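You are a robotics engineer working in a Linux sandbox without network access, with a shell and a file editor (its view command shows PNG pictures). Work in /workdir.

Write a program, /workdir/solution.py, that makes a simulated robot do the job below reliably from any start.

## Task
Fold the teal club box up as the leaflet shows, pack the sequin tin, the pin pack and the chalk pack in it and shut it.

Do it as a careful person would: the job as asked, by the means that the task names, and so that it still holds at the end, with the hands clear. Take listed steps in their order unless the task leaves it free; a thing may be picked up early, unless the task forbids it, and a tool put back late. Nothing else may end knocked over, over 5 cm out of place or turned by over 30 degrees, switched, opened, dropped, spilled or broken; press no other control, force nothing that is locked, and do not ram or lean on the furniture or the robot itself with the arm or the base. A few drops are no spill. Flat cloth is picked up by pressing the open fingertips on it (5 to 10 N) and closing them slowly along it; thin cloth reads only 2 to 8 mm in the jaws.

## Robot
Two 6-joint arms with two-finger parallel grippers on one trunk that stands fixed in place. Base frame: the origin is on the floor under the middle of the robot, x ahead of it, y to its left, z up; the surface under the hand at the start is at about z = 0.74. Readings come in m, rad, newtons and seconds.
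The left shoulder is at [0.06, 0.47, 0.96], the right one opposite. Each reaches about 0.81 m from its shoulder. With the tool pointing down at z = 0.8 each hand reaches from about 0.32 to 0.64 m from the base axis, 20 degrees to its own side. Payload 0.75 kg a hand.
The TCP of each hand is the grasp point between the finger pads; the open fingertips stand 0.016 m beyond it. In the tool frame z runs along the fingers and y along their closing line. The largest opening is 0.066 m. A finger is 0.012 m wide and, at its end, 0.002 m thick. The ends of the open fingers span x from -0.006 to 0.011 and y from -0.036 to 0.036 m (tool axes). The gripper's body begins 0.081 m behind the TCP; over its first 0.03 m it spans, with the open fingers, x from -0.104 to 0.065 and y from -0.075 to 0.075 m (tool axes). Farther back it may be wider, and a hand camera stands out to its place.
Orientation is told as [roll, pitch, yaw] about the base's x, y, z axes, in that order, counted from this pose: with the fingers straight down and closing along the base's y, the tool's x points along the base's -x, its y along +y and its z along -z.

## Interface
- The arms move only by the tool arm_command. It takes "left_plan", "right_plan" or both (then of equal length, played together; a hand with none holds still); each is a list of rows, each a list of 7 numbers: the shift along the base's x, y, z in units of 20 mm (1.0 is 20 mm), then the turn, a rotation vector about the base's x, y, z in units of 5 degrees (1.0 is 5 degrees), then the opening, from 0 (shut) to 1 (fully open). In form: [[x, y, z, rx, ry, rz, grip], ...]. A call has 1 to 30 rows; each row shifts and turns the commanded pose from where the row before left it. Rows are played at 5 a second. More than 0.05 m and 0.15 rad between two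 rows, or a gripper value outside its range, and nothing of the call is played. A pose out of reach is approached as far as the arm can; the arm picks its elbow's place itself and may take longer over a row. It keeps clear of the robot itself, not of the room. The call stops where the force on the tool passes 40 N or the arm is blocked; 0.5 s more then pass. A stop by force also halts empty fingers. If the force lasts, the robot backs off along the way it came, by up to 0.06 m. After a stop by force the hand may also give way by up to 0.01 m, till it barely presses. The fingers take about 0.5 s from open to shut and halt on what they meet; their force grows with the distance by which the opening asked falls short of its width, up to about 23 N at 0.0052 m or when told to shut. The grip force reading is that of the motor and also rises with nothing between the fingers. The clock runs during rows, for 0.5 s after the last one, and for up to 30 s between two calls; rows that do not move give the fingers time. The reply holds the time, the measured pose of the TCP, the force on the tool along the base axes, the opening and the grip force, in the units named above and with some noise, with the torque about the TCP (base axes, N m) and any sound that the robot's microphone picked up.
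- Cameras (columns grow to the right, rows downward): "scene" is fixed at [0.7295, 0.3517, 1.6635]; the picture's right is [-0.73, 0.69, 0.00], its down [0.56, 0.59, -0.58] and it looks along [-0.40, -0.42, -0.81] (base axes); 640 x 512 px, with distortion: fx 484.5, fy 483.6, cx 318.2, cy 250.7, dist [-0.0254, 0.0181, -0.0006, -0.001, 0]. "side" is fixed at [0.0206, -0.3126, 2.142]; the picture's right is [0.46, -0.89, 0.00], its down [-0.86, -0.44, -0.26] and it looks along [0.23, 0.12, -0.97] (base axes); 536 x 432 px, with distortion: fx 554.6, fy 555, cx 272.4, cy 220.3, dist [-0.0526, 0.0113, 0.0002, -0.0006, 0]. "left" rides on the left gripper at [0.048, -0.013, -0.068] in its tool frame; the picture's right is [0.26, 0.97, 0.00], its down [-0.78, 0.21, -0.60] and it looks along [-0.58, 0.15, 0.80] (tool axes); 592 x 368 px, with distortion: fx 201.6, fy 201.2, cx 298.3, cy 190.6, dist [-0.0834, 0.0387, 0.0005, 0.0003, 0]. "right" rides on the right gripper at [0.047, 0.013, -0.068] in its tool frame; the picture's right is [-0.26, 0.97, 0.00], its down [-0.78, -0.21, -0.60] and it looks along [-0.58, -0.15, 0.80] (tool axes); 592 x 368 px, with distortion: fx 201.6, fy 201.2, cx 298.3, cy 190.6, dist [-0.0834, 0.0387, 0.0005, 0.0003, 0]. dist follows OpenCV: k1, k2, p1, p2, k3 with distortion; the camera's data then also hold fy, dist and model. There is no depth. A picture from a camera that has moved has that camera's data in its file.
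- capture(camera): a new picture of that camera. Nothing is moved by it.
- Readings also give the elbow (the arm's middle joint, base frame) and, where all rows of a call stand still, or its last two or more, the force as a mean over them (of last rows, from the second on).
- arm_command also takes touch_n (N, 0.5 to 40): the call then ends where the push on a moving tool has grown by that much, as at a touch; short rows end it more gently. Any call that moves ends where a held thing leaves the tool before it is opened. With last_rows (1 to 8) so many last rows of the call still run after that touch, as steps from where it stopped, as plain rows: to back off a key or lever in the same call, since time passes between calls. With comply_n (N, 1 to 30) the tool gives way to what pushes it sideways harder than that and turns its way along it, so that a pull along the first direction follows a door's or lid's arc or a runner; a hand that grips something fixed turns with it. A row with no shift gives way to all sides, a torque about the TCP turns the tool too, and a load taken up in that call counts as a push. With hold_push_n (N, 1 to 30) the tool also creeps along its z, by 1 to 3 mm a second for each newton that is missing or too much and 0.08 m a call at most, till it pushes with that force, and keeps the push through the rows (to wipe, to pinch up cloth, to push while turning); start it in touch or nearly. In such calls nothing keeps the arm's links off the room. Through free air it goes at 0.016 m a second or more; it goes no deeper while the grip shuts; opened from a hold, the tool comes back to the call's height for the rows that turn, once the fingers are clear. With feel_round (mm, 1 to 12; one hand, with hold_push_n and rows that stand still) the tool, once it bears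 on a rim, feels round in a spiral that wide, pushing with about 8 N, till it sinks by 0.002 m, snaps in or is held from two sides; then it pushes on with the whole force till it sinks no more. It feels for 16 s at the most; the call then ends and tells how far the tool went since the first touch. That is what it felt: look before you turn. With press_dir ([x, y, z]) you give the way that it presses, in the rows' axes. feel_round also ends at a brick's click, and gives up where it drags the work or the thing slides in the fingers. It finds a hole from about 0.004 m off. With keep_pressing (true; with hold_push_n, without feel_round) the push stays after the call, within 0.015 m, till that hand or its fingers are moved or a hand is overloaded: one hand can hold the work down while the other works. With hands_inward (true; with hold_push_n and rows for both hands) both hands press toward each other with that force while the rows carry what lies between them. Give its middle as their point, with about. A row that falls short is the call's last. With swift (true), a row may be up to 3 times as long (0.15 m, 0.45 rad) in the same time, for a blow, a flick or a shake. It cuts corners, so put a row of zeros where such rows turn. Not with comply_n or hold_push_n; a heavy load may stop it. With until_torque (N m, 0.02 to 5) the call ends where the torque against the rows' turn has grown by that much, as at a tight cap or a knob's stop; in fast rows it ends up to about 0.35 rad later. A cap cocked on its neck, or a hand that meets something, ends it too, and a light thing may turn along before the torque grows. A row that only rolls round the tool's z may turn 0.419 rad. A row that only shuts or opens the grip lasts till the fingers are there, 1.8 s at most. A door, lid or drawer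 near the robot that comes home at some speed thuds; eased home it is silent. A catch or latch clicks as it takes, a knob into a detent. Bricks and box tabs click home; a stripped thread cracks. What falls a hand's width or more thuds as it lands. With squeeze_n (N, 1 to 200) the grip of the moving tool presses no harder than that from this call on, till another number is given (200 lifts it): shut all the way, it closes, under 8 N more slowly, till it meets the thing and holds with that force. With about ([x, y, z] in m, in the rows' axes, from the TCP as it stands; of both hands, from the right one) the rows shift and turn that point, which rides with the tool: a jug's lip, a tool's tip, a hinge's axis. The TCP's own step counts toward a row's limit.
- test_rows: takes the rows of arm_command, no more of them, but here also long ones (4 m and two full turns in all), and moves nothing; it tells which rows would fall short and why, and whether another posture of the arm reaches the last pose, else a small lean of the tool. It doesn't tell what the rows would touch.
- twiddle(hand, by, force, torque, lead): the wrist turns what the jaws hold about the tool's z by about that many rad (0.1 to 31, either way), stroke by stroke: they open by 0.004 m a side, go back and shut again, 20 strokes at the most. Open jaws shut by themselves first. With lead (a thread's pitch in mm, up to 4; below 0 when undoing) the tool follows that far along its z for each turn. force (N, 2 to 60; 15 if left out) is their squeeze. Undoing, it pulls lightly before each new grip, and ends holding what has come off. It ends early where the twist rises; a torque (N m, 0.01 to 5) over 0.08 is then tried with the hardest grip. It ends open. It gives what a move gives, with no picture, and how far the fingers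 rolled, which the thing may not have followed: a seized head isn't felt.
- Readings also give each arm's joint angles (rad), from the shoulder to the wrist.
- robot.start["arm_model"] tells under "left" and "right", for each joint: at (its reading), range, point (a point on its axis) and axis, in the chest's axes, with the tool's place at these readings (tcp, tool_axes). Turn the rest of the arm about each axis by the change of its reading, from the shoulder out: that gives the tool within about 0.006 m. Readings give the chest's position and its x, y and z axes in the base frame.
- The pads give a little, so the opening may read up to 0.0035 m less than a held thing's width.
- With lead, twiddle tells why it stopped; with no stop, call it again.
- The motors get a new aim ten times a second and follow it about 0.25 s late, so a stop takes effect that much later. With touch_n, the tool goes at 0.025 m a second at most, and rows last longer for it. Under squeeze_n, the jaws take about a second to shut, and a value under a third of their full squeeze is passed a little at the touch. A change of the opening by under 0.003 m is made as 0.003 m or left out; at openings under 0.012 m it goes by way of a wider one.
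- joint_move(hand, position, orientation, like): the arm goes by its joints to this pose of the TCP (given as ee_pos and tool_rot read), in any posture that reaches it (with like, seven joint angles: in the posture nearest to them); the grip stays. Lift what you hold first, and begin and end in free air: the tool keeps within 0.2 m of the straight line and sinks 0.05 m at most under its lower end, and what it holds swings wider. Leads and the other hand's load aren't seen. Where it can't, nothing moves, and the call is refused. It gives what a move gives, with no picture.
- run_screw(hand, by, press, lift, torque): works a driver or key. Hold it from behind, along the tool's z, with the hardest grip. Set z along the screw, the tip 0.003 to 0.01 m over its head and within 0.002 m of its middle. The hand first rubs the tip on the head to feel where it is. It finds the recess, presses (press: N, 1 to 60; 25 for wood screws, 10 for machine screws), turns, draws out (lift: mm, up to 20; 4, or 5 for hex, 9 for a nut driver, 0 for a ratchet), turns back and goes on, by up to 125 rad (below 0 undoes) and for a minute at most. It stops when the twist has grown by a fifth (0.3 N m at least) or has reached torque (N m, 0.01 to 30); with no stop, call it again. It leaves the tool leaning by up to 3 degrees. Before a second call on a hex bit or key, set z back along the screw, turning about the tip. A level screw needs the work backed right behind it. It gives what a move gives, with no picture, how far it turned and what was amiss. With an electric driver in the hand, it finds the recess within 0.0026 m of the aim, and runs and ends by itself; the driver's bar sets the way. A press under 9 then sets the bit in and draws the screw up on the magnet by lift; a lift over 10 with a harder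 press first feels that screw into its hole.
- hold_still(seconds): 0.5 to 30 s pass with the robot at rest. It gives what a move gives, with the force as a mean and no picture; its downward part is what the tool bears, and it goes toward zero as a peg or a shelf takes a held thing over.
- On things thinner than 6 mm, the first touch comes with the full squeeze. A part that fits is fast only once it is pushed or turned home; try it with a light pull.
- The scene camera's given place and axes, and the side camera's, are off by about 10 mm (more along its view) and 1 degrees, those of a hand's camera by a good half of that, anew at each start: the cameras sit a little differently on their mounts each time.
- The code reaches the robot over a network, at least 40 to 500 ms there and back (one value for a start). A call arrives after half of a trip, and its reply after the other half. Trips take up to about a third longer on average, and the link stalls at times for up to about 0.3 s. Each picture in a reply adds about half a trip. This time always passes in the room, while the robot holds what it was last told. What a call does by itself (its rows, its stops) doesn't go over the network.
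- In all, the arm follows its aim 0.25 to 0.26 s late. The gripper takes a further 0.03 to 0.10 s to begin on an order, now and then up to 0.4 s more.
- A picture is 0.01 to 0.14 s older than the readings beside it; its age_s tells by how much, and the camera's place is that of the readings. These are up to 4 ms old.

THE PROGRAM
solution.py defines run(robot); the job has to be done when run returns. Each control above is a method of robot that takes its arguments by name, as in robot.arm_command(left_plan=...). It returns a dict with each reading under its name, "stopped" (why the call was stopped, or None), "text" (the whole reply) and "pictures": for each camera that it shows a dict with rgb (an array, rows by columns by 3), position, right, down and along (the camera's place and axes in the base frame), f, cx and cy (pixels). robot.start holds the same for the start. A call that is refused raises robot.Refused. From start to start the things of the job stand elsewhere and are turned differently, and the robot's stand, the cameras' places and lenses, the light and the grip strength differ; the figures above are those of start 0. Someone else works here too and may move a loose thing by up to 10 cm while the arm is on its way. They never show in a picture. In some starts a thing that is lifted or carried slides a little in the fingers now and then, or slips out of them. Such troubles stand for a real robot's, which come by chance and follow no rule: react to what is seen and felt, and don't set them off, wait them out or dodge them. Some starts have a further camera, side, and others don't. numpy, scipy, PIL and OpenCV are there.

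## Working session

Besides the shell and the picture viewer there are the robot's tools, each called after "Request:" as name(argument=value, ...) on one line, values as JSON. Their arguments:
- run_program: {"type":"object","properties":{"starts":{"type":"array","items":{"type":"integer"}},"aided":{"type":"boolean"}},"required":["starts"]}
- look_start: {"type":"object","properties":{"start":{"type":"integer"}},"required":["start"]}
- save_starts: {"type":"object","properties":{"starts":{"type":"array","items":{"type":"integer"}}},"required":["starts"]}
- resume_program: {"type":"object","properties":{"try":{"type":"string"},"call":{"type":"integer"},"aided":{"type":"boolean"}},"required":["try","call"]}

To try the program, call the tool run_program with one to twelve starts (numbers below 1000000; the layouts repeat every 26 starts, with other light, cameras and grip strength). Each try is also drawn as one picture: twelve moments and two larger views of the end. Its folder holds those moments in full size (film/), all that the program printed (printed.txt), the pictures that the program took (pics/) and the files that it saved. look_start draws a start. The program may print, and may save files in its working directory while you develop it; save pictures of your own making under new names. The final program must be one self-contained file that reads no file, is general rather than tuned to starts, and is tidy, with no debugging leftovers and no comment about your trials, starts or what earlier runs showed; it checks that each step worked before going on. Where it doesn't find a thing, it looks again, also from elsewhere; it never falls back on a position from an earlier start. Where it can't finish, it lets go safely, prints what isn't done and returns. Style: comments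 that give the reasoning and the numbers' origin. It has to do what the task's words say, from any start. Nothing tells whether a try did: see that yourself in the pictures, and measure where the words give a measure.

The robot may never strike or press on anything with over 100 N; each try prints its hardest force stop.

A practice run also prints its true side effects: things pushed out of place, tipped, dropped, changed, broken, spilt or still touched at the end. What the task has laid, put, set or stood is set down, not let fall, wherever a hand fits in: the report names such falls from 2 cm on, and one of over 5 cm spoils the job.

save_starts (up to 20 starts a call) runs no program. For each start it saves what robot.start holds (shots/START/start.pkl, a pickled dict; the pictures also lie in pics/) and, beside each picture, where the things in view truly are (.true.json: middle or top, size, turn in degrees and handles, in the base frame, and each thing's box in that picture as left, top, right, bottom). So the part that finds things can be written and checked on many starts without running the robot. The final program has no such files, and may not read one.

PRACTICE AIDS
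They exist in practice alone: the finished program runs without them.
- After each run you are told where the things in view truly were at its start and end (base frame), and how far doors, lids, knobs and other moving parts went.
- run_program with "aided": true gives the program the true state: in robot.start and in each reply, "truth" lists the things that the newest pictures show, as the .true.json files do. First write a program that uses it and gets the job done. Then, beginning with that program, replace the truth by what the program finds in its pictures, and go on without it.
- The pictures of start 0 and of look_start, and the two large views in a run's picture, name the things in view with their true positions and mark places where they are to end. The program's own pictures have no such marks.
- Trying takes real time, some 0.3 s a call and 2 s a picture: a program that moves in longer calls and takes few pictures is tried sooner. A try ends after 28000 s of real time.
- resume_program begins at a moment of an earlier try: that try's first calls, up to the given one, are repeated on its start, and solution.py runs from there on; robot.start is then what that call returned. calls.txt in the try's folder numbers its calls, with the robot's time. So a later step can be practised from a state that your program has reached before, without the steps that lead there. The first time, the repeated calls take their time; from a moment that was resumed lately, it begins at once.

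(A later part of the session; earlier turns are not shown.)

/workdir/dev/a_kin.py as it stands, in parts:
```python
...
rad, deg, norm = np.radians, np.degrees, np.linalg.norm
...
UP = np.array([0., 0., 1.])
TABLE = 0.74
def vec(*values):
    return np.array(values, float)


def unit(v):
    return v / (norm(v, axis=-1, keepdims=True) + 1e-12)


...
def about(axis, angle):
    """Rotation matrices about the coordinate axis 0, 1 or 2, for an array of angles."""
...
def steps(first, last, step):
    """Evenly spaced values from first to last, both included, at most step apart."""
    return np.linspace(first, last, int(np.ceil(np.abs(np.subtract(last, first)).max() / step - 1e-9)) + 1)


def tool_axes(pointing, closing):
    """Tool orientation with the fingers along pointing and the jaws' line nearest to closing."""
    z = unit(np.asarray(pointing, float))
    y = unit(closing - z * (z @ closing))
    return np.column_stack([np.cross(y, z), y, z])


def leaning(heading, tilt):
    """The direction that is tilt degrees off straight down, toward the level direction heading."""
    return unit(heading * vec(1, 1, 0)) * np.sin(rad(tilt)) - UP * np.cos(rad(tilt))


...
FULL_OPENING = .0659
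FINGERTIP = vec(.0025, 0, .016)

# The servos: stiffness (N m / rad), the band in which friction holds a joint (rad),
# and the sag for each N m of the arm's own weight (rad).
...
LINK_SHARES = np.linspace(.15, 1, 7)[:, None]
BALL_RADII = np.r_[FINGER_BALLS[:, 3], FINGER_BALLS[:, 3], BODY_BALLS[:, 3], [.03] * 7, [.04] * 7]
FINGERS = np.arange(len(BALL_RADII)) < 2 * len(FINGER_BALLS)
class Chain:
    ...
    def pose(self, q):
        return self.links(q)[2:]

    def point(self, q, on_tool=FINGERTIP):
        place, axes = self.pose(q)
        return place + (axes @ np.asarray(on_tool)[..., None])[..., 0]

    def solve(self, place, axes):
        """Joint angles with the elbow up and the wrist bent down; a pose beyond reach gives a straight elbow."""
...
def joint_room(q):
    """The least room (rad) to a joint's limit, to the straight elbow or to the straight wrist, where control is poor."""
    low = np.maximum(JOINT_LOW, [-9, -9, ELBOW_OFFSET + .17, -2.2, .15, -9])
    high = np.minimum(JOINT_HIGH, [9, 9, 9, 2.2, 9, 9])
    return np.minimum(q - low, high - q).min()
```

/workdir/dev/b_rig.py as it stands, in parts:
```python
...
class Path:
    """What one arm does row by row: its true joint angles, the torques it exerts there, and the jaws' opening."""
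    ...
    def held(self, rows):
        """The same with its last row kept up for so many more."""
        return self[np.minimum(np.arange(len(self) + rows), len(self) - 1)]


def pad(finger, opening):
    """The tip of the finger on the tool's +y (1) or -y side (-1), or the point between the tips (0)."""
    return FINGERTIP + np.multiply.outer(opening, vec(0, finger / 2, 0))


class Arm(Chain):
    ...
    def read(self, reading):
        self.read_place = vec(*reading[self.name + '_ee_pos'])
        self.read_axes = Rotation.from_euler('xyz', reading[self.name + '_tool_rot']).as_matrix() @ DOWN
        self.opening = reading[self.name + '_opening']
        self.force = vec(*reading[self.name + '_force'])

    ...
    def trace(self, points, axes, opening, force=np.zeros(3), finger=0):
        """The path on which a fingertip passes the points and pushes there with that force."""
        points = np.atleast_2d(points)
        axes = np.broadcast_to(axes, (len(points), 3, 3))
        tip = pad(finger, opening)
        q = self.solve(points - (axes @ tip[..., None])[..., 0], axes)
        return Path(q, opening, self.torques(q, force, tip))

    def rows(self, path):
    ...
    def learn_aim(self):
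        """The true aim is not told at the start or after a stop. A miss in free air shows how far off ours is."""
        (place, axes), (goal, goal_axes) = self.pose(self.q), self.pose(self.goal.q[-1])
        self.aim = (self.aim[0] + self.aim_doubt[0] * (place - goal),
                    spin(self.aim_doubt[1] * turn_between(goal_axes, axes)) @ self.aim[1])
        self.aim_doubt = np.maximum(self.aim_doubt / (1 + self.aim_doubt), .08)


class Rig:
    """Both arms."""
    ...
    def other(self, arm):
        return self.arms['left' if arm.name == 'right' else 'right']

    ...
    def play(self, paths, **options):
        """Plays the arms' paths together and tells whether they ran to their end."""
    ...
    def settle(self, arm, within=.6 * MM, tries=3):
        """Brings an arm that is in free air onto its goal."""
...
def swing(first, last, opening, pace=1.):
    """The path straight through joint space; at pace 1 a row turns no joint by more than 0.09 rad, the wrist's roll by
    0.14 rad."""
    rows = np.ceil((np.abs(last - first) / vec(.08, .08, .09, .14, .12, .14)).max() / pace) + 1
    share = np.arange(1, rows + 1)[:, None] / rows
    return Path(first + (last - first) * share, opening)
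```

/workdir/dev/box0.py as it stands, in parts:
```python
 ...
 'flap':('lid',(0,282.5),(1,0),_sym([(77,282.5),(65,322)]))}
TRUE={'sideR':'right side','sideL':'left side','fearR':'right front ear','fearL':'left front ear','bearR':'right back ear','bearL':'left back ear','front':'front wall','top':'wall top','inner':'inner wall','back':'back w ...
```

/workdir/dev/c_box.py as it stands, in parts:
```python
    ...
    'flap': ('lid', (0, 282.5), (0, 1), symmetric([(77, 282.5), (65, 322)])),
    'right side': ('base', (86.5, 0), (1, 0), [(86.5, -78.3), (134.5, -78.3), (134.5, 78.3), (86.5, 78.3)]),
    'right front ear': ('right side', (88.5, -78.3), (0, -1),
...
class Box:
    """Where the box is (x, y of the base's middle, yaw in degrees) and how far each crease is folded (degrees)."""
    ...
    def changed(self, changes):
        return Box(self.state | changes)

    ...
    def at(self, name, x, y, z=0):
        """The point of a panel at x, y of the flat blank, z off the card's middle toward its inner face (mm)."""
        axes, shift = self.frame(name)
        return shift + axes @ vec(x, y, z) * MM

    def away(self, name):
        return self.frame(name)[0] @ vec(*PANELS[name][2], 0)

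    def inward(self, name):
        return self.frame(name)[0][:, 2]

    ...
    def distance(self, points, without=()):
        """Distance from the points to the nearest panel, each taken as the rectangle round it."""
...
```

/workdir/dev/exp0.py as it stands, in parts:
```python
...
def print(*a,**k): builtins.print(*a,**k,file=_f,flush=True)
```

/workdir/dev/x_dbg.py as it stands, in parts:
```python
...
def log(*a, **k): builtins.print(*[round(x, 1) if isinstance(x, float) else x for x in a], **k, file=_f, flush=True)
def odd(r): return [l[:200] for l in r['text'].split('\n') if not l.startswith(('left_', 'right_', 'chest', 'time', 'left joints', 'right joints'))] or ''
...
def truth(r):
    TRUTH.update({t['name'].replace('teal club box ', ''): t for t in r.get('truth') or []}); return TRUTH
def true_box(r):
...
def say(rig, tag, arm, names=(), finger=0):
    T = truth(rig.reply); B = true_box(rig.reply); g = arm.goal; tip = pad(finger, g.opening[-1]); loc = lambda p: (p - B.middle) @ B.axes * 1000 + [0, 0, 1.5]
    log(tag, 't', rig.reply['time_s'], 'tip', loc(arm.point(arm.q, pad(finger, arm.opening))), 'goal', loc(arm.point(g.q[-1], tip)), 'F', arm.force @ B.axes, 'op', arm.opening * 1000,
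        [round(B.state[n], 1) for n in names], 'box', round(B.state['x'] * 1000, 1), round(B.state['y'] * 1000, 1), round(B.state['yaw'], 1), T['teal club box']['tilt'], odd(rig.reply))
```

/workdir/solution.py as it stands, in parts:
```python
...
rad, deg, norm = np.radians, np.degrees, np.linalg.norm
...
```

```bash
cd /workdir/dev; python3 - <<'EOF'
s=open('b_rig.py').read()
s=s.replace('''        tip = pad(finger, opening)
        q = self.solve(points - (axes @ tip[..., None])[..., 0], axes)
''','''        tip = pad(finger, opening)
        corner = np.abs(axes[:, 2, :2]) @ TIP_HALF[:, None] * UP
        q = self.solve(points + corner - (axes @ tip[..., None])[..., 0], axes)
''').replace('''"""The path on which a fingertip passes the points and pushes there with that force."""''','''"""The path on which a fingertip, by its lowest corner, passes the points and pushes with that force."""''')
open('b_rig.py','w').write(s)
s=open('a_kin.py').read()
s=s.replace("FINGERTIP = vec(.0025, 0, .016)\n","FINGERTIP = vec(.0025, 0, .016)\nTIP_HALF = vec(.0066, .0023)\n")
open('a_kin.py','w').write(s)
EOF
cat > e_plan.py <<'EOF'


# ---------------------------------------------------------------- keeping clear

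PLATE_FRONT, PLATE_TOP = .185, .835
FINGER_TIPS = FINGERS & (BALL_RADII < .012)
UPPER_ARM_BALLS = np.arange(len(BALL_RADII)) >= len(BALL_RADII) - len(LINK_SHARES)


def room_gap(balls):
    """Each ball's distance from the table, the robot's plate, the leaflet's stand and the far left of the table."""
    x, y, z = np.moveaxis(balls, -1, 0)
    table = np.where(FINGERS, 1, z - TABLE)
    plate = np.where(UPPER_ARM_BALLS, 1, np.hypot(np.maximum(x - PLATE_FRONT, 0), np.maximum(z - PLATE_TOP, 0)))
    leaflet = np.maximum((.60 - x) * .87 + (z - TABLE) * .5, np.abs(y + .12) - .30)
    return np.minimum(np.minimum(table, plate), leaflet) - BALL_RADII


def arm_gap(first, second):
    """The least distance between two sets of balls, each for any number of postures."""
    first, second = first.reshape(-1, 1, len(BALL_RADII), 1, 3), second.reshape(1, -1, 1, len(BALL_RADII), 3)
    return (norm(first - second, axis=-1) - BALL_RADII - BALL_RADII[:, None]).min()


def ease(arm, path, box, touching=FINGERS):
    """How comfortable a path is: 1 with ample room everywhere, 0 at the least room that is allowed."""
    balls = arm.balls(path.q, path.opening)
    return min(joint_room(path.q) / .25, (room_gap(balls).min() - .006) / .025,
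               ((box.distance(balls) - BALL_RADII)[..., ~touching].min() - .002) / .015)


def grips(pointing, reference, count=4):
    """Tool orientations with that pointing, rolled in even steps from jaws along reference."""
    first = tool_axes(pointing, reference)
    return [first @ about(2, 2 * np.pi * k / count) for k in range(count)]


def level(azimuth):
    return vec(np.cos(rad(azimuth)), np.sin(rad(azimuth)), 0)
EOF
cat > t2.py <<'EOF'
def travel(rig,a,q,op,via=None):
    a.trim=np.zeros(6); q0=a.goal.q[-1]; P=None
    for q1 in (via or [])+[q]:
        s=swing(q0,q1,op); P=s if P is None else P+s; q0=q1
    rig.play({a:P}); a.learn_aim()
def lifted(a,q,z):
    p,R=a.pose(q); return a.solve(vec(p[0],p[1],max(p[2],z)),R)
def over(rig,a,q,op): travel(rig,a,q,op,[lifted(a,a.goal.q[-1],.85),lifted(a,q,.85)])
def look(rig,c='side'):
    r=rig.robot.capture(camera=c); truth(r); return r
def stroke_a(arm,box,name,spot,axes,finger,op,top=55,push=7):
    n=box.away(name); p0=box.at(name,*spot,-1.5)
    down=arm.trace(steps(p0+n*.005+UP*.06,p0+n*.005+UP*.005,.012),axes,op,finger=finger)
    land=arm.trace([p0+n*.005+UP*.002,p0+n*.005,p0+n*.004],axes,op,np.outer([0,1,1],-UP*3),finger)
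    land+=arm.trace(steps(p0+n*.003,p0,.001),axes,op,-UP*3+np.outer([.3,.6,1,1],-n*push),finger)
    bs=[box.changed({name:a}) for a in steps(0,top,2.5)]
    arc=arm.trace([b.at(name,*spot,-1.5) for b in bs],axes,op,np.array([-b.away(name)*push+b.inward(name)*min(2.5,.8+.04*b.state[name]) for b in bs]),finger)
    return down,land,arc
def stroke_b(arm,box,name,spot,axes,finger,op,start,deep=.013):
    n=-box.changed({name:0}).away(name); P=[];F=[]
    for a in steps(start,142,4):
        b=box.changed({name:a}); e=b.at(name,*spot,-1.5); z=unit(axes[:,2]-b.away(name)*0)
        z=leaning(n,15)
        d=z if z@b.inward(name)>0 or a<60 else -b.away(name)
        p=e+d*deep; p[2]=max(p[2],TABLE); P.append(p); F.append(b.inward(name)*3)
    return arm.trace(P,axes,op,np.array(F),finger)
def choose(rig,box,worker,name,spot,holds,theta=15):
    holder=rig.other(worker); n=box.away(name); side=np.cross(UP,n); W=[];H=[]
    for lean in(0,-10,10,-20,20):
        for f in(1,-1):
            z=unit(leaning(-n,theta)+side*np.tan(rad(lean))); ax=tool_axes(z,n*f)
            d,l,a=stroke_a(worker,box,name,spot,ax,f,.04); P=d[:1]+l[-1:]+a[::8]+stroke_b(worker,box,name,spot,ax,f,.04,15)[::6]
            e=ease(worker,P,box)
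            if e>0: W.append((min(e,1)-abs(lean)*.01,ax,f,worker.balls(P.q,P.opening),lean))
    for hp in holds:
        p=box.at(*hp,1.5)
        for az in range(0,360,20):
            for tl in(15,25,35,45):
                for ax in grips(leaning(level(az),tl),level(az+90)):
                    P=holder.trace([p,p+UP*.06],ax,0.); e=ease(holder,P,box)
                    if e>0: H.append((min(e,1)-tl*.004,p,ax,holder.balls(P.q[:1],0.),(hp,az,tl)))
    sc,w,h=max(((w[0]+h[0]+min((arm_gap(w[3],h[3])-.015)/.025,1)*1.5,w,h) for w in W for h in H),key=lambda t:t[0])
    log('chose',name,len(W),len(H),sc,w[0],w[2],w[4],h[0],h[4],arm_gap(w[3],h[3])*1000)
    return w,h
def run(robot):
    rig=Rig(robot); L,R=rig.arms['left'],rig.arms['right']; truth(robot.start)
    L.zero=rad([.1,-.1,.1,-1.3,1.1,3.8]); R.zero=rad([-1.1,-.3,.3,3,-.1,-.5])
    for a in (L,R): a.goal=Path(a.q,FULL_OPENING)
    Y=vec(0,1,0)
    for a in(L,R): travel(rig,a,a.trace(vec(.36,-.3,.92)*a.mirror,tool_axes(-UP,Y),0).q[0],0.)
    box=true_box(look(rig)); log(box.state)
    for name,spot,holds in(('right side',(134.5,-20),[('base',x,y) for x in(-30,0) for y in(0,25)]),('left side',(-134.5,-20),[('base',x,y) for x in(20,0) for y in(0,25)])):
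        t=time.time(); w,h=choose(rig,box,R,name,spot,holds); log('plan s',time.time()-t)
        ax,f=w[1:3]; p,hx=h[1:3]
        d,l,a=stroke_a(R,box,name,spot,ax,f,.04)
        over(rig,L,L.trace(p+UP*.06,hx,0.).q[0],0.); rig.play({L:L.trace(steps(p+UP*.06,p,.01),hx,0.)+L.trace([p]*3,hx,0.,np.outer([.3,.7,1],-UP*18))}); say(rig,'hold',L)
        over(rig,R,d.q[0],.04); rig.play({R:d}); rig.settle(R); look(rig); say(rig,'down',R,[name],f)
        rig.play({R:l,L:L.trace(p,hx,0.,-UP*18+box.away(name)*4)}); say(rig,'land',R,[name],f)
        for k in range(0,len(a),4): rig.play({R:a[k:k+4]}); say(rig,'arc',R,[name],f)
        rig.play({R:a[-1:].held(8)}); say(rig,'dwell',R,[name],f)
        e=R.point(R.q,pad(f,.04)); n=box.away(name); p0=box.at(name,*spot,-1.5)
        rig.play({R:R.trace(steps(e,p0+n*.012+UP*.035,.008),ax,.04,finger=f)+R.trace(steps(p0+n*.012+UP*.035,p0+n*.012+UP*.003,.008),ax,.04,finger=f)}); say(rig,'off',R,[name],f)
        box=true_box(rig.reply); a0=box.state[name]
        if a0>8:
            B=stroke_b(R,box,name,spot,ax,f,.04,a0); rig.play({R:R.trace(steps(p0+n*.012+UP*.002,R.point(B.q[0],pad(f,.04)),.004),ax,.04,finger=f)}); say(rig,'under',R,[name],f)
            for k in range(0,len(B),6): rig.play({R:B[k:k+6]}); say(rig,'sweep',R,[name],f)
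            rig.play({R:B[-1:].held(15)}); say(rig,'dwell',R,[name],f)
            rig.play({R:Path(B.q[::-2][:9],.04)}); say(rig,'back',R,[name],f)
        e=R.point(R.q,pad(f,.04)); rig.play({R:R.trace(steps(e,e+UP*.08,.015),ax,.04,finger=f),L:L.trace(steps(p,p+UP*.08,.015),hx,0.)})
        for a in(L,R): over(rig,a,a.trace(vec(.36,-.3,.92)*a.mirror,tool_axes(-UP,Y),0).q[0],0.)
        box=true_box(look(rig)); log({k:round(v,3) for k,v in box.state.items()})
EOF
cat a_kin.py b_rig.py c_box.py e_plan.py x_dbg.py t2.py > ../solution.py
cd /tmp && python3 - <<'EOF'
import pickle
exec(open('/workdir/solution.py').read())
class Rb: start=pickle.load(open('/workdir/shots/23/start.pkl','rb'))
rig=Rig(Rb); box=Box({'x':.392,'y':-.147,'yaw':-6}); R=rig.arms['right']
t=time.time()
choose(rig,box,R,'right side',(134.5,-20),[('base',x,y) for x in(-30,0) for y in(0,25)])
choose(rig,box.changed({'right side':84}),R,'left side',(-134.5,-20),[('base',x,y) for x in(20,0) for y in(0,25)])
print(time.time()-t,open('out.txt').read())
EOF
```

```text
Traceback (most recent call last):
  File "<stdin>", line 7, in <module>
  File "<string>", line 486, in choose
ValueError: max() iterable argument is empty
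```

```bash
cd /tmp; cat out.txt; python3 - <<'EOF'
import pickle
exec(open('/workdir/solution.py').read())
class Rb: start=pickle.load(open('/workdir/shots/23/start.pkl','rb'))
rig=Rig(Rb); R=rig.arms['right']
for name,spot,box in(('right side',(134.5,-20),Box({'x':.392,'y':-.147,'yaw':-6})),('left side',(-134.5,-20),Box({'x':.392,'y':-.147,'yaw':-6,'right side':84})),('left side',(-134.5,-20),Box({'x':.42,'y':-.147,'yaw':0,'right side':84}))):
  n=box.away(name); side=np.cross(UP,n); print(name)
  for theta in(15,8):
   for lean in(0,-15,15):
    for f in(1,-1):
        z=unit(leaning(-n,theta)+side*np.tan(rad(lean))); ax=tool_axes(z,n*f)
        d,l,a=stroke_a(R,box,name,spot,ax,f,.04); P=d[:1]+l[-1:]+a[::8]+stroke_b(R,box,name,spot,ax,f,.04,15)[::6]
        b=R.balls(P.q,P.opening); g=room_gap(b)
        print(theta,lean,f,deg(P.q[1]),round(joint_room(P.q),2),round(g.min()*1000),np.unravel_index(g.argmin(),g.shape)[1],round((box.distance(b)-BALL_RADII)[:,~FINGERS].min()*1000))
EOF
```

```text
chose right side 7 148 3.2 0.9 1 10 0.8 (('base', -30, 25), 300, 35) 40.4
right side
15 0 1 [ 29.5  60.8  48.6   8.7  83.  123.5] 0.16 36 18 77
15 0 -1 [ 29.9  61.7  46.8   8.8  83.8 -56. ] 0.14 36 14 77
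15 -15 1 [ 34.   79.7  11.3  -2.3 109.9 131.6] -0.17 36 18 62
15 -15 -1 [ 34.4  79.8  11.3  -2.2 109.8 -48. ] -0.17 37 14 74
15 15 1 [ 24.7  53.6  64.7  22.1  68.4 109.3] 0.29 38 18 74
15 15 -1 [ 25.1  54.   63.6  22.1  68.8 -70.1] 0.28 39 14 62
8 0 1 [ 31.1  55.1  59.6   5.1  71.7 125.2] 0.26 50 18 77
8 0 -1 [ 31.5  55.8  58.2   5.1  72.4 -54.3] 0.25 49 14 77
8 -15 1 [ 35.6  65.7  39.2  -6.   91.  133.3] 0.07 48 18 62
8 -15 -1 [ 35.9  67.2  36.5  -5.9  92.3 -46.5] 0.05 46 14 74
8 15 1 [ 26.2  49.2  73.1  20.1  57.9 110.4] 0.36 51 18 74
8 15 -1 [ 26.6  49.5  72.1  19.9  58.4 -68.9] 0.36 52 14 62
left side
15 0 1 [ 63.7  26.9 118.2 -26.9  32.4   2.2] 0.42 -13 18 77
15 0 -1 [  63.4   26.4  119.3  -27.3   31.9 -177.6] -0.08 -14 14 77
15 -15 1 [ 59.6  22.3 130.  -42.3  10.4  18.2] 0.03 -14 18 62
15 -15 -1 [  59.3   22.1  131.   -44.9    9.7 -159.4] -0.08 -15 14 74
15 15 1 [ 66.2  34.3 104.7 -23.2  53.7  -3.9] 0.6 -9 18 74
15 15 -1 [ 65.9  33.5 105.9 -23.4  53.2 176.2] -0.02 -10 14 62
8 0 1 [ 59.9  27.7 115.8 -13.2  33.9 -13.4] 0.44 -1 18 77
8 0 -1 [ 59.5  27.1 116.9 -13.3  33.3 166.5] 0.15 -2 14 77
8 -15 1 [ 55.5  23.  127.4   1.4  12.6 -28.7] 0.07 -3 18 62
8 -15 -1 [ 55.1  22.8 128.4   2.   11.9 150.2] 0.06 -4 14 74
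8 15 1 [ 62.9  34.9 102.6 -15.5  54.9 -11.8] 0.58 2 18 74
8 15 -1 [ 62.6  34.2 103.8 -15.7  54.4 168.1] 0.12 1 14 62
left side
15 0 1 [ 58.3  26.8 118.6 -26.7  29.3  -8.9] 0.36 16 18 77
15 0 -1 [ 57.8  26.3 119.6 -27.1  28.7 171.1] 0.07 16 14 77
15 -15 1 [ 52.4  22.8 129.  -17.8   7.6 -18.4] -0.02 17 18 62
15 -15 -1 [ 51.9  22.6 129.9 -18.1   6.9 161.4] -0.03 17 14 74
15 15 1 [ 62.2  33.6 106.2 -26.4  50.2 -10.9] 0.59 17 18 74
15 15 -1 [ 61.9  32.9 107.3 -26.6  49.8 169.1] 0.1 17 14 62
8 0 1 [ 54.8  28.  115.1 -12.1  32.8 -25.2] 0.42 27 18 77
8 0 -1 [ 54.4  27.5 116.1 -12.2  32.3 154.5] 0.36 27 14 77
8 -15 1 [ 49.   24.  125.4  15.7  14.7 -54.6] 0.11 28 18 62
8 -15 -1 [ 48.4  23.8 126.2  17.   14.1 123.6] 0.1 28 14 74
8 15 1 [ 59.1  34.7 103.1 -18.2  52.7 -19.5] 0.55 28 18 74
8 15 -1 [ 58.8  34.  104.2 -18.4  52.3 160.4] 0.25 28 14 62
```

```bash
cd /workdir/dev; sed -i "s/,('left side',(-134.5,-20),\[('base',x,y) for x in(20,0) for y in(0,25)\])):/,):/" t2.py; cat a_kin.py b_rig.py c_box.py e_plan.py x_dbg.py t2.py > ../solution.py; grep -n "for name,spot" t2.py
```

```text
52:    for name,spot,holds in(('right side',(134.5,-20),[('base',x,y) for x in(-30,0) for y in(0,25)]),):
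```

Request:
run_program(starts=[23], aided=true)

```text
start 23: the program ran to its end; ended at 52 s after 24 calls; force stops 0; side effects: none; picture: runs/014_start23/film.png
truly, at the start (base frame, m): teal club box middle [0.392, -0.147, 0.741], turned -6.0 degrees; sequin tin middle [0.557, -0.383, 0.75], turned -59.0 degrees; teal club box inside top [0.392, -0.145, 0.743], turned -6.0 degrees; pin pack middle [0.311, -0.419, 0.75], turned -86.0 degrees; chalk pack middle [0.303, 0.243, 0.749], turned -34.0 degrees; teal club box left lid wing middle [0.313, 0.071, 0.741], turned to 0.0 degrees (shut 90.0, open 0.0); teal club box left back ear middle [0.293, -0.031, 0.741], turned to 0.0 degrees (shut 90.0, open 0.0); teal club box lid middle [0.413, 0.058, 0.741], turned to 0.0 degrees (shut 90.0, open 0.0); teal club box back wall middle [0.403, -0.042, 0.741], turned to -0.0 degrees (shut 90.0, open 0.0); teal club box inner wall middle [0.376, -0.306, 0.741], turned to 0.0 degrees (shut 90.0, open 0.0); teal club box left side middle [0.282, -0.136, 0.741], turned to 0.0 degrees (shut 90.0, open 0.0); teal club box lid flap middle [0.423, 0.154, 0.741], turned to 0.0 degrees (shut 90.0, open 0.0); teal club box wall top middle [0.378, -0.28, 0.741], turned to -0.0 degrees (shut 90.0, open 0.0); teal club box front wall middle [0.381, -0.252, 0.741], turned to -0.0 degrees (shut 90.0, open 0.0); teal club box right front ear middle [0.491, -0.265, 0.741], turned to -0.0 degrees (shut 90.0, open 0.0); teal club box right lid wing middle [0.513, 0.051, 0.741], turned to 0.0 degrees (shut 90.0, open 0.0)
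truly, at the end (base frame, m): teal club box middle [0.393, -0.147, 0.742], turned -6.0 degrees; sequin tin middle [0.557, -0.383, 0.75], turned -59.0 degrees; teal club box inside top [0.394, -0.145, 0.743], turned -6.0 degrees; pin pack middle [0.311, -0.419, 0.75], turned -86.0 degrees; chalk pack middle [0.303, 0.243, 0.749], turned -34.0 degrees; teal club box inner wall middle [0.377, -0.306, 0.742], turned to -0.0 degrees (shut 90.0, open 0.0); teal club box wall top middle [0.38, -0.279, 0.742], turned to -0.0 degrees (shut 90.0, open 0.0); teal club box front wall middle [0.383, -0.252, 0.742], turned to 0.0 degrees (shut 90.0, open 0.0); teal club box left front ear middle [0.272, -0.242, 0.742], turned to 0.0 degrees (shut 90.0, open 0.0); teal club box right front ear middle [0.492, -0.265, 0.742], turned to 0.0 degrees (shut 90.0, open 0.0); teal club box lid flap middle [0.424, 0.154, 0.741], turned to 0.0 degrees (shut 90.0, open 0.0); teal club box left side middle [0.283, -0.135, 0.742], turned to 0.0 degrees (shut 90.0, open 0.0); teal club box right side middle [0.503, -0.158, 0.742], turned to 0.0 degrees (shut 90.0, open 0.0); white lead middle [0.38, 0.503, 0.743]; teal club box left lid wing middle [0.315, 0.072, 0.742], turned to 0.0 degrees (shut 90.0, open 0.0); teal club box lid middle [0.414, 0.059, 0.742], turned to -0.0 degrees (shut 90.0, open 0.0)
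truly, parts that move: teal club box left lid wing turns from 90 (shut) to 0 (open) degrees: 0 at the start, 0 to 0 on the way, 0 at the end; teal club box left back ear turns from 90 (shut) to 0 (open) degrees: 0 at the start, 0 to 0 on the way, 0 at the end; teal club box lid turns from 90 (shut) to 0 (open) degrees: 0 at the start, 0 to 0 on the way, -0 at the end; teal club box back wall turns from 90 (shut) to 0 (open) degrees: -0 at the start, -0 to -0 on the way, 0 at the end; teal club box inner wall turns from 90 (shut) to 0 (open) degrees: 0 at the start, 0 to 0 on the way, -0 at the end; teal club box left side turns from 90 (shut) to 0 (open) degrees: 0 at the start, 0 to 0 on the way, 0 at the end; teal club box lid flap turns from 90 (shut) to 0 (open) degrees: 0 at the start, 0 to 0 on the way, 0 at the end; teal club box wall top turns from 90 (shut) to 0 (open) degrees: -0 at the start, -0 to -0 on the way, -0 at the end
```

```bash
cd /workdir; cat $(ls -d runs/* | tail -1)/out.txt
```

```text
{'base': 0.0, 'front': -0.0, 'top': -0.0, 'inner': 0.0, 'back': -0.0, 'lid': 0.0, 'flap': 0.0, 'right side': 0.0, 'right front ear': -0.0, 'right back ear': 0.0, 'right wing': 0.0, 'left side': 0.0, 'left front ear': -0.0, 'left back ear': 0.0, 'left wing': 0.0, 'x': np.float64(0.3920992202027345), 'y': np.float64(-0.14695829542544725), 'yaw': np.float64(-5.906360001334185)}
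chose right side 7 146 3.2 0.9 1 10 0.8 (('base', -30, 25), 300, 35) 40.4
plan s 1.6
hold t 14.2 tip [-34.2  24.1   4.2] goal [-29.9  25.1   4.3] F [ 2.5 -5.2 19. ] op 0.0 [] box 392.0 -147.0 -5.8 0 
down t 23.3 tip [138.8 -21.2   4.9] goal [139.8 -20.6   6.8] F [-0.2 -0.3 -1.7] op 40.1 [0.0] box 391.8 -146.6 -5.8 0 
land t 25.9 tip [134.4 -21.9   1.4] goal [134.8 -20.5   1.8] F [11.5  1.6  2.2] op 41.3 [0.0] box 391.8 -146.6 -5.8 0 
arc t 27.4 tip [114.9 -10.1   4.6] goal [134.8 -20.8   8. ] F [ 0.2  1.6 -0.8] op 40.1 [-0.0] box 391.6 -146.4 -5.8 0 
arc t 29.0 tip [110.2  -9.8   7.4] goal [133.1 -20.7  16.3] F [ 3.1  2.4 -1.7] op 40.1 [-0.0] box 391.8 -146.4 -5.8 0 
arc t 30.5 tip [106.6 -10.5  13.8] goal [130.1 -20.7  24.1] F [ 3.   1.5 -0.9] op 40.1 [-0.0] box 391.8 -146.4 -5.8 0 
arc t 32.1 tip [103.  -11.5  20.3] goal [125.9 -20.8  31.3] F [ 3.1  2.8 -0.8] op 40.1 [-0.0] box 391.8 -146.0 -6.0 0 
arc t 33.7 tip [ 98.9 -12.4  25.3] goal [120.5 -20.8  37.6] F [ 3.3  2.1 -0.7] op 40.1 [0.0] box 391.8 -146.0 -6.0 0 
arc t 35.0 tip [ 96.  -14.1  29.5] goal [115.4 -21.1  41.7] F [ 3.5  1.6 -1.3] op 40.1 [0.0] box 392.0 -146.0 -5.8 0 
dwell t 37.6 tip [ 95.5 -14.   29.6] goal [115.4 -21.1  41.7] F [ 2.5  3.  -0.7] op 40.1 [0.0] box 392.0 -146.0 -5.8 0 
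off t 41.0 tip [147.6 -21.3   4.8] goal [146.7 -21.1   4.8] F [ 0.6 -0.   0.4] op 40.1 [0.0] box 392.0 -146.0 -5.8 0 
{'base': 0.0, 'front': 0.0, 'top': -0.0, 'inner': -0.0, 'back': 0.0, 'lid': -0.0, 'flap': 0.0, 'right side': 0.0, 'right front ear': 0.0, 'right back ear': 0.0, 'right wing': 0.0, 'left side': 0.0, 'left front ear': 0.0, 'left back ear': 0.0, 'left wing': 0.0, 'x': np.float64(0.393), 'y': np.float64(-0.147), 'yaw': np.float64(-5.689)}
```

```bash
cd /workdir/dev; python3 - <<'EOF'
s=open('t2.py').read()
open('t_lib.py','w').write(s[:s.index('def run(robot)')]+'''def begin(robot,park=True):
    rig=Rig(robot); L,R=rig.arms['left'],rig.arms['right']; truth(robot.start)
    L.zero=rad([.1,-.1,.1,-1.3,1.1,3.8]); R.zero=rad([-1.1,-.3,.3,3,-.1,-.5])
    for a in (L,R): a.goal=Path(a.q,FULL_OPENING)
    if park:
        for a in(L,R): travel(rig,a,a.trace(vec(.36,-.3,.92)*a.mirror,tool_axes(-UP,vec(0,1,0)),0).q[0],0.)
    return rig,L,R
''')
EOF
cat > t3.py <<'EOF'
def run(robot):
    rig,L,R=begin(robot); box=true_box(look(rig)); name,spot='flap',(0,322); n=box.away(name)
    p=box.at('lid',0,190,1.5); hx=tool_axes(leaning(level(60),35),level(150))
    over(rig,R,R.trace(p+UP*.06,hx,0.).q[0],0.); rig.play({R:R.trace(steps(p+UP*.06,p,.01),hx,0.)+R.trace([p]*3,hx,0.,np.outer([.3,.7,1],-UP*20))}); say(rig,'hold',R)
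    p0=box.at(name,*spot,-1.5); f=-1; op=.04
    for theta,push in((5,7),(15,7),(28,7),(40,7),(28,4),(28,12)):
        ax=tool_axes(leaning(-n,theta),n*f); d,l,a=stroke_a(L,box,name,spot,ax,f,op,push=push); log('== theta',theta,'push',push,deg(l.q[-1]),ease(L,l,box))
        over(rig,L,d.q[0],op); rig.play({L:d}); rig.settle(L); look(rig,'left'); say(rig,'down',L,[name],f)
        rig.play({L:l}); say(rig,'land',L,[name],f)
        for z in(0,1,2,3,4,5,6):
            rig.play({L:L.trace(p0+UP*z*.001,ax,op,-n*push,f)}); say(rig,'lift',L,[name],f)
            if z==3: look(rig,'left')
            if L.force@n<1.5: break
        rig.play({L:L.trace(steps(p0+UP*.007,p0+n*.012+UP*.02,.005),ax,op,finger=f)}); say(rig,'off',L,[name],f)
EOF
cat a_kin.py b_rig.py c_box.py e_plan.py x_dbg.py t_lib.py t3.py > ../solution.py
```

```text
(no output)
```

Request:
run_program(starts=[23], aided=true)

```text
start 23: the program ran to its end; ended at 121 s after 84 calls; force stops 0; side effects: club box lid is still touched; picture: runs/015_start23/film.png
truly, at the start (base frame, m): teal club box middle [0.392, -0.147, 0.741], turned -6.0 degrees; sequin tin middle [0.557, -0.383, 0.75], turned -59.0 degrees; teal club box inside top [0.392, -0.145, 0.743], turned -6.0 degrees; pin pack middle [0.311, -0.419, 0.75], turned -86.0 degrees; chalk pack middle [0.303, 0.243, 0.749], turned -34.0 degrees; teal club box left lid wing middle [0.313, 0.071, 0.741], turned to 0.0 degrees (shut 90.0, open 0.0); teal club box left back ear middle [0.293, -0.031, 0.741], turned to 0.0 degrees (shut 90.0, open 0.0); teal club box lid middle [0.413, 0.058, 0.741], turned to 0.0 degrees (shut 90.0, open 0.0); teal club box back wall middle [0.403, -0.042, 0.741], turned to -0.0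 degrees (shut 90.0, open 0.0); teal club box inner wall middle [0.376, -0.306, 0.741], turned to 0.0 degrees (shut 90.0, open 0.0); teal club box left side middle [0.282, -0.136, 0.741], turned to 0.0 degrees (shut 90.0, open 0.0); teal club box lid flap middle [0.423, 0.154, 0.741], turned to 0.0 degrees (shut 90.0, open 0.0); teal club box wall top middle [0.378, -0.28, 0.741], turned to -0.0 degrees (shut 90.0, open 0.0); teal club box front wall middle [0.381, -0.252, 0.741], turned to -0.0 degrees (shut 90.0, open 0.0); teal club box right front ear middle [0.491, -0.265, 0.741], turned to -0.0 degrees (shut 90.0, open 0.0); teal club box right lid wing middle [0.513, 0.051, 0.741], turned to 0.0 degrees (shut 90.0, open 0.0)
truly, at the end (base frame, m): teal club box middle [0.391, -0.148, 0.742], turned -6.0 degrees; sequin tin middle [0.557, -0.383, 0.75], turned -59.0 degrees; teal club box inside top [0.391, -0.146, 0.743], turned -6.0 degrees; pin pack middle [0.311, -0.419, 0.75], turned -86.0 degrees; chalk pack middle [0.303, 0.243, 0.749], turned -34.0 degrees; teal club box lid middle [0.413, 0.057, 0.741], turned to 0.0 degrees (shut 90.0, open 0.0); teal club box back wall middle [0.402, -0.043, 0.741], turned to -0.0 degrees (shut 90.0, open 0.0); teal club box lid flap middle [0.423, 0.153, 0.742], turned to 0.9 degrees (shut 90.0, open 0.0); teal club box left lid wing middle [0.313, 0.071, 0.742], turned to 0.1 degrees (shut 90.0, open 0.0); teal club box right lid wing middle [0.513, 0.05, 0.742], turned to 0.1 degrees (shut 90.0, open 0.0); teal club box left back ear middle [0.292, -0.032, 0.741], turned to -0.0 degrees (shut 90.0, open 0.0); teal club box right back ear middle [0.512, -0.055, 0.742], turned to -0.0 degrees (shut 90.0, open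 0.0); teal club box left side middle [0.281, -0.136, 0.741], turned to 0.0 degrees (shut 90.0, open 0.0); teal club box right side middle [0.501, -0.16, 0.742], turned to -0.0 degrees (shut 90.0, open 0.0); teal club box front wall middle [0.38, -0.253, 0.742], turned to -0.0 degrees (shut 90.0, open 0.0); teal club box left front ear middle [0.27, -0.243, 0.741], turned to 0.0 degrees (shut 90.0, open 0.0)
truly, parts that move: teal club box left lid wing turns from 90 (shut) to 0 (open) degrees: 0 at the start, 0 to 0.1 on the way, 0.1 at the end; teal club box left back ear turns from 90 (shut) to 0 (open) degrees: 0 at the start, 0 to 0 on the way, -0 at the end; teal club box lid turns from 90 (shut) to 0 (open) degrees: 0 at the start, 0 to 0 on the way, 0 at the end; teal club box back wall turns from 90 (shut) to 0 (open) degrees: -0 at the start, -0 to -0 on the way, -0 at the end; teal club box inner wall turns from 90 (shut) to 0 (open) degrees: 0 at the start, 0 to 0 on the way, 0 at the end; teal club box left side turns from 90 (shut) to 0 (open) degrees: 0 at the start, 0 to 0 on the way, 0 at the end; teal club box lid flap turns from 90 (shut) to 0 (open) degrees: 0 at the start, 0 to 3.6 on the way, 0.9 at the end; teal club box wall top turns from 90 (shut) to 0 (open) degrees: -0 at the start, -0 to -0 on the way, -0 at the end
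```

```bash
cd /workdir; cat $(ls -d runs/* | tail -1)/out.txt
```

```text
hold t 12.3 tip [ -3.4 188.2   6. ] goal [  0.  190.1   6.8] F [ 2.2  5.5 19.9] op 0.0 [] box 391.8 -147.0 -6.0 0 
== theta 5 push 7 [  39.4   40.3   89.9    5.7   47.3 -150.3] 1.7
down t 23.5 tip [ -1.3 327.4   3.1] goal [ -0.1 327.1   5.2] F [ 1.  -0.4 -1.8] op 40.1 [0.0] box 391.8 -147.0 -6.0 0 
land t 26.0 tip [ -0.6 323.8   0.8] goal [ -0.1 322.1   0.2] F [-4.4 11.2  9.3] op 41.5 [0.0] box 391.8 -147.0 -6.0 0 
lift t 27.0 tip [  0.3 324.1   1. ] goal [  0.8 322.5   0.2] F [-3.1 10.9 -1. ] op 41.5 [0.1] box 391.8 -147.4 -5.8 0 
lift t 27.9 tip [  0.7 324.    1. ] goal [  1.1 322.5   1.2] F [-1.9 10.5 -1.8] op 41.8 [0.3] box 391.6 -147.4 -5.8 0 
lift t 28.9 tip [  1.1 324.    1.3] goal [  1.4 322.7   2.2] F [-0.6  8.9 -1.4] op 41.5 [0.5] box 391.2 -147.6 -5.8 0 
lift t 29.8 tip [  0.5 324.    1.3] goal [  0.5 322.9   3.2] F [-0.4  9.1 -1.7] op 41.5 [0.7] box 391.2 -147.8 -6.0 0 
lift t 31.1 tip [  0.4 324.3   1.5] goal [  0.4 323.1   4.2] F [-0.4 10.  -1.8] op 41.8 [0.9] box 391.2 -148.0 -6.0 0 
lift t 32.1 tip [  0.5 324.1   1.7] goal [  0.4 323.1   5.2] F [-0.3 10.  -1.4] op 41.5 [1.2] box 391.2 -148.0 -6.0 0 
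lift t 33.1 tip [  0.3 324.    2.1] goal [  0.4 323.1   6.2] F [ 1.   9.3 -2.4] op 41.5 [1.5] box 391.2 -148.0 -6.0 0 
off t 34.7 tip [  0.5 334.   18. ] goal [  0.3 335.1  20.2] F [ 2.9 -1.7 -0.5] op 40.1 [1.4] box 391.2 -148.0 -6.0 0 
== theta 15 push 7 [  35.4   37.8   95.6   20.1   40.9 -165.2] 0.6
down t 41.9 tip [ -1.5 329.3   4.3] goal [  0.3 328.1   5.6] F [-0.2  0.7 -0.6] op 40.1 [1.4] box 391.2 -148.0 -6.0 0 
land t 44.4 tip [ -0.6 324.4   1.1] goal [  0.4 323.1   0.6] F [-2.8  9.6  5.4] op 41.0 [1.3] box 391.2 -148.0 -6.0 0 
lift t 45.3 tip [ -0.6 324.3   1.3] goal [  0.4 323.1   0.6] F [-2.1  8.5 -1.3] op 41.3 [1.3] box 391.2 -148.0 -6.0 0 
lift t 46.3 tip [ -0.6 324.3   1.5] goal [  0.4 323.1   1.6] F [-1.6  9.7 -2.1] op 41.5 [1.4] box 391.2 -148.0 -6.0 0 
lift t 47.3 tip [ -0.6 324.2   1.6] goal [  0.4 323.1   2.6] F [-1.1  9.  -2. ] op 41.5 [1.6] box 391.2 -148.0 -6.0 0 
lift t 48.2 tip [ -0.6 324.    2.1] goal [  0.4 323.1   3.6] F [ 1.2  9.3 -2.3] op 41.5 [1.8] box 391.2 -148.0 -6.0 0 
lift t 49.5 tip [ -0.6 324.    2.3] goal [  0.4 323.1   4.6] F [ 0.2  8.4 -1.9] op 41.5 [2.1] box 391.2 -148.0 -6.0 0 
lift t 50.5 tip [ -0.6 324.    2.4] goal [  0.4 323.1   5.6] F [ 0.2  8.5 -2.7] op 41.5 [2.3] box 391.2 -148.0 -6.0 0 
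lift t 51.5 tip [ -0.6 324.4   3.4] goal [  0.4 323.1   6.6] F [ 0.7  8.5 -3.3] op 41.3 [3.6] box 391.2 -148.0 -6.0 0 
off t 53.0 tip [ -0.2 334.2  20.1] goal [  0.3 335.1  20.6] F [ 2.3 -2.  -0.9] op 40.1 [0.9] box 391.2 -148.0 -6.0 0 
== theta 28 push 7 [ 29.9  36.8 101.3  43.8  38.3 169.8] 0.4
STOP None ['left hand out of reach, approached as far as the arm can: row 24 (row 24: joint 6 at its end (1 is at the shoulder); short by 0.001 m and 0.122 rad)']
down t 70.5 tip [ -0.2 329.6   4.3] goal [  0.3 328.1   6.1] F [-1.3  0.9  1.7] op 40.1 [0.9] box 391.2 -148.0 -6.0 0 
land t 73.0 tip [ -0.7 326.2   1.9] goal [  0.4 323.1   1.1] F [-4.  11.4 11.6] op 40.6 [0.9] box 391.2 -148.0 -6.0 0 
lift t 73.9 tip [ -1.  324.4   2. ] goal [  0.4 323.1   1.1] F [-1.1  8.9  0.7] op 41.0 [0.9] box 391.2 -148.0 -6.0 0 
lift t 74.9 tip [ -1.1 324.4   2.1] goal [  0.4 323.1   2.1] F [-1.5  8.5 -1.1] op 41.0 [0.9] box 391.2 -148.0 -6.0 0 
lift t 75.9 tip [ -1.  324.3   2.2] goal [  0.4 323.1   3.1] F [-0.3  8.  -1.2] op 41.3 [1.1] box 391.2 -148.0 -6.0 0 
lift t 76.8 tip [ -1.  324.3   2.3] goal [  0.4 323.1   4.1] F [-0.   7.8 -1.6] op 41.3 [1.2] box 391.2 -148.0 -6.0 0 
lift t 78.2 tip [ -1.1 324.3   2.5] goal [  0.4 323.1   5.1] F [ 0.7  7.  -3. ] op 41.3 [1.4] box 391.2 -148.0 -6.0 0 
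lift t 79.2 tip [ -1.1 324.4   2.6] goal [  0.4 323.1   6.1] F [ 1.8  8.2 -0.9] op 41.3 [1.6] box 391.2 -148.0 -6.0 0 
lift t 80.2 tip [ -1.1 324.6   2.8] goal [  0.4 323.1   7.1] F [ 1.4  7.6 -2.2] op 41.3 [1.9] box 391.2 -148.0 -6.0 0 
off t 81.7 tip [ -0.8 336.   18.8] goal [ -0.3 335.2  21.1] F [ 2.  -0.5 -2. ] op 40.1 [1.4] box 391.0 -148.0 -6.1 0 
== theta 40 push 7 [ 24.8  38.2 104.7  64.   42.6 147.6] 1.2
STOP None ['left hand out of reach, approached as far as the arm can: row 3 (row 3: joint 6 at its end (1 is at the shoulder); short by 0.009 m and 0.017 rad)']
down t 88.2 tip [  0.3 329.4   5.6] goal [ -0.3 328.2   6.5] F [-0.6  0.2  0.4] op 40.1 [1.4] box 391.0 -148.0 -6.1 0 
land t 90.8 tip [ -1.8 324.6   2.3] goal [ -0.3 323.2   1.5] F [-2.3  9.7  6.9] op 40.3 [1.3] box 391.0 -148.0 -6.1 0 
lift t 91.7 tip [ -1.9 324.6   2.5] goal [ -0.3 323.2   1.5] F [-2.2  9.   0.3] op 40.8 [1.3] box 391.0 -148.0 -6.1 0 
lift t 92.7 tip [ -1.9 324.5   2.4] goal [ -0.3 323.2   2.5] F [-1.  9. -2.] op 41.0 [1.3] box 391.0 -148.0 -6.1 0 
lift t 93.6 tip [ -1.9 324.5   2.5] goal [ -0.3 323.2   3.5] F [-0.3  8.  -2.2] op 41.0 [1.4] box 391.0 -148.0 -6.1 0 
lift t 94.6 tip [ -1.9 324.7   2.5] goal [ -0.3 323.2   4.5] F [ 0.5  9.  -2.2] op 41.3 [1.4] box 391.0 -148.0 -6.1 0 
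lift t 95.9 tip [ -1.8 324.5   3.3] goal [ -0.3 323.2   5.5] F [ 2.9  6.8 -2.6] op 41.0 [2.3] box 391.0 -148.0 -6.1 0 
lift t 96.9 tip [ -1.7 324.4   3.6] goal [ -0.3 323.2   6.5] F [ 1.3  8.5 -2.9] op 41.0 [2.8] box 391.0 -148.0 -6.1 0 
lift t 97.8 tip [ -2.  324.4   3.8] goal [ -0.3 323.2   7.5] F [ 2.7  8.  -3.4] op 41.0 [3.4] box 391.0 -148.0 -6.1 0 
off t 99.4 tip [  0.4 333.6  20.5] goal [ -0.3 335.2  21.5] F [ 1.6 -0.9 -0.9] op 40.1 [0.9] box 391.0 -148.0 -6.1 0 
== theta 28 push 4 [ 29.9  36.8 101.3  43.8  38.3 169.8] 0.4
STOP None ['left hand out of reach, approached as far as the arm can: row 18 (row 18: joint 6 at its end (1 is at the shoulder); short by 0.002 m and 0.105 rad)']
STOP None ['left hand out of reach, approached as far as the arm can: row 1 (row 1: joint 6 at its end (1 is at the shoulder); short by 0.04 m and 0.105 rad)']
down t 111.5 tip [  8.8 327.2 106.5] goal [  8.8 327.1 106.6] F [-1.2  0.4 -0.8] op 40.1 [0.9] box 391.0 -148.0 -6.1 0 ['left hand out of reach, approached as far as the arm can: row 1 (row 1: joint 6 at its end (1 is at the shoulder); short by 0.04 m and 0.105 rad)']
STOP None ['left hand out of reach, approached as far as the arm can: row 1 (row 1: joint 6 at its end (1 is at the shoulder); short by 0.024 m and 0.035 rad)']
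land t 112.8 tip [  9.5 324.4 102.3] goal [  9.5 324.4 102.3] F [-2.4  1.2 -0.1] op 40.1 [0.9] box 391.0 -148.0 -6.1 0 ['left hand out of reach, approached as far as the arm can: row 1 (row 1: joint 6 at its end (1 is at the shoulder); short by 0.024 m and 0.035 rad)']
STOP None ['left hand out of reach, approached as far as the arm can: row 1 (row 1: joint 6 at its end (1 is at the shoulder); short by 0.023 m and 0.035 rad)']
lift t 113.7 tip [  8.2 321.   94.8] goal [  8.2 321.   94.8] F [-1.3  1.2  1.1] op 40.1 [0.9] box 391.0 -148.0 -6.1 0 ['left hand out of reach, approached as far as the arm can: row 1 (row 1: joint 6 at its end (1 is at the shoulder); short by 0.023 m and 0.035 rad)']
STOP None ['left hand out of reach, approached as far as the arm can: row 1 (row 1: joint 6 at its end (1 is at the shoulder); short by 0.033 m and 0.035 rad)']
off t 114.7 tip [  7.9 320.4  85. ] goal [  7.9 320.3  85. ] F [-2.2  0.8  0.2] op 40.1 [0.9] box 391.0 -148.0 -6.1 0 ['left hand out of reach, approached as far as the arm can: row 1 (row 1: joint 6 at its end (1 is at the shoulder); short by 0.033 m and 0.035 rad)']
== theta 28 push 12 [ 29.9  36.8 101.3  43.8  38.3 169.8] 0.4
STOP None ['left hand out of reach, approached as far as the arm can: row 3 (row 3: joint 6 at its end (1 is at the shoulder); short by 0.006 m and 0.035 rad)']
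STOP None ['left hand out of reach, approached as far as the arm can: row 1 (row 1: joint 6 at its end (1 is at the shoulder); short by 0.027 m and 0.07 rad)']
down t 117.0 tip [  8.6 320.   90.8] goal [  8.6 320.   90.8] F [ 0.2  0.5 -0.7] op 40.1 [0.9] box 391.0 -148.0 -6.1 0 ['left hand out of reach, approached as far as the arm can: row 1 (row 1: joint 6 at its end (1 is at the shoulder); short by 0.027 m and 0.07 rad)']
STOP None ['left hand out of reach, approached as far as the arm can: row 1 (row 1: joint 6 at its end (1 is at the shoulder); short by 0.034 m and 0.035 rad)']
land t 118.3 tip [ 11.1 319.7  91. ] goal [ 11.1 319.7  91. ] F [-1.3  0.3  0. ] op 40.1 [0.9] box 391.0 -148.0 -6.1 0 ['left hand out of reach, approached as far as the arm can: row 1 (row 1: joint 6 at its end (1 is at the shoulder); short by 0.034 m and 0.035 rad)']
STOP None ['left hand out of reach, approached as far as the arm can: row 1 (row 1: joint 6 at its end (1 is at the shoulder); short by 0.035 m and 0.07 rad)']
lift t 119.3 tip [  7.4 314.4  83.6] goal [  7.4 314.3  83.6] F [-2.3  1.6  1.2] op 40.1 [0.9] box 391.0 -148.0 -6.1 0 ['left hand out of reach, approached as far as the arm can: row 1 (row 1: joint 6 at its end (1 is at the shoulder); short by 0.035 m and 0.07 rad)']
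STOP None ['left hand out of reach, approached as far as the arm can: row 1 (row 1: joint 6 at its end (1 is at the shoulder); short by 0.031 m and 0.07 rad)']
lift t 120.2 tip [  4.7 309.7  76.1] goal [  4.8 309.7  76.1] F [-2.2  1.5  0.5] op 40.1 [0.9] box 391.0 -148.0 -6.1 0 ['left hand out of reach, approached as far as the arm can: row 1 (row 1: joint 6 at its end (1 is at the shoulder); short by 0.031 m and 0.07 rad)']
STOP None ['left hand out of reach, approached as far as the arm can: row 1 (row 1: joint 6 at its end (1 is at the shoulder); short by 0.029 m and 0.035 rad)']
off t 121.2 tip [  4.9 309.   72.6] goal [  4.9 309.   72.6] F [-2.   0.5  0.9] op 40.1 [0.9] box 391.0 -148.0 -6.1 0 ['left hand out of reach, approached as far as the arm can: row 1 (row 1: joint 6 at its end (1 is at the shoulder); short by 0.029 m and 0.035 rad)']
```

```bash
cd /workdir/dev; python3 - <<'EOF'
s=open('x_dbg.py').read()
s=s[:s.index('def say')]+'''def say(rig, tag, arm, names=(), finger=0, last=[None]):
    T = truth(rig.reply); B = true_box(rig.reply); g = arm.goal; tip = pad(finger, g.opening[-1]); loc = lambda p: (p - B.middle) @ B.axes * 1000 + [0, 0, 1.5]
    c = lambda v: ' '.join('%.1f' % x for x in v); now = vec(B.state['x'] * 1000, B.state['y'] * 1000, B.state['yaw'], T['teal club box']['tilt'])
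    moved = last[0] is None or np.abs(now - last[0]).max() > .9
    if moved: last[0] = now
    p = loc(arm.point(arm.q, pad(finger, arm.opening)))
    log(tag, '%.0fs' % rig.reply['time_s'], 'tip', c(p), '| miss', c(p - loc(arm.point(g.q[-1], tip))), '| F', ' '.join('%.0f' % x for x in arm.force @ B.axes), '|', c([B.state[n] for n in names]), *(['| box', c(now)] if moved else []), *odd(rig.reply))
'''
open('x_dbg.py','w').write(s)
EOF
cat > t3.py <<'EOF'
def run(robot):
    rig,L,R=begin(robot); box=true_box(look(rig)); name,spot='flap',(0,322); n=box.away(name)
    p=box.at('lid',0,190,1.5); hx=tool_axes(leaning(level(60),35),level(150))
    over(rig,R,R.trace(p+UP*.06,hx,0.).q[0],0.); rig.play({R:R.trace(steps(p+UP*.06,p,.01),hx,0.)+R.trace([p]*3,hx,0.,np.outer([.3,.7,1],-UP*20))}); say(rig,'hold',R)
    op=.04
    for name,spot,theta,push,f in(('flap',(0,322),15,8,1),('right wing',(121,240),10,8,1)):
        n=box.away(name); p0=box.at(name,*spot,-1.5)
        ax=max((tool_axes(leaning(-n,theta),n*f) for f in(1,-1)),key=lambda ax:joint_room(L.trace(p0,ax,op).q)); f=np.sign(ax[:,1]@n)
        d,l,a=stroke_a(L,box,name,spot,ax,f,op,push=push); log('== theta',theta,'push',push,deg(l.q[-1]),ease(L,l,box))
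        over(rig,L,d.q[0],op); rig.play({L:d}); rig.settle(L); look(rig,'left'); say(rig,'down',L,[name],f)
        rig.play({L:l}); say(rig,'land',L,[name],f)
        for z in range(0,30,2):
            b=box.changed({name:deg(np.arcsin(z/39))})
            rig.play({L:L.trace(b.at(name,*spot,-1.5),ax,op,-n*push,f)}); say(rig,'lift',L,[name],f)
            if z==8: look(rig,'left')
            if L.force@n<1.5: break
        rig.play({L:L.trace(steps(p0+UP*.03,p0+n*.012+UP*.03,.005),ax,op,finger=f)}); say(rig,'off',L,[name],f)
EOF
cat a_kin.py b_rig.py c_box.py e_plan.py x_dbg.py t_lib.py t3.py > ../solution.py
```

```text
(no output)
```

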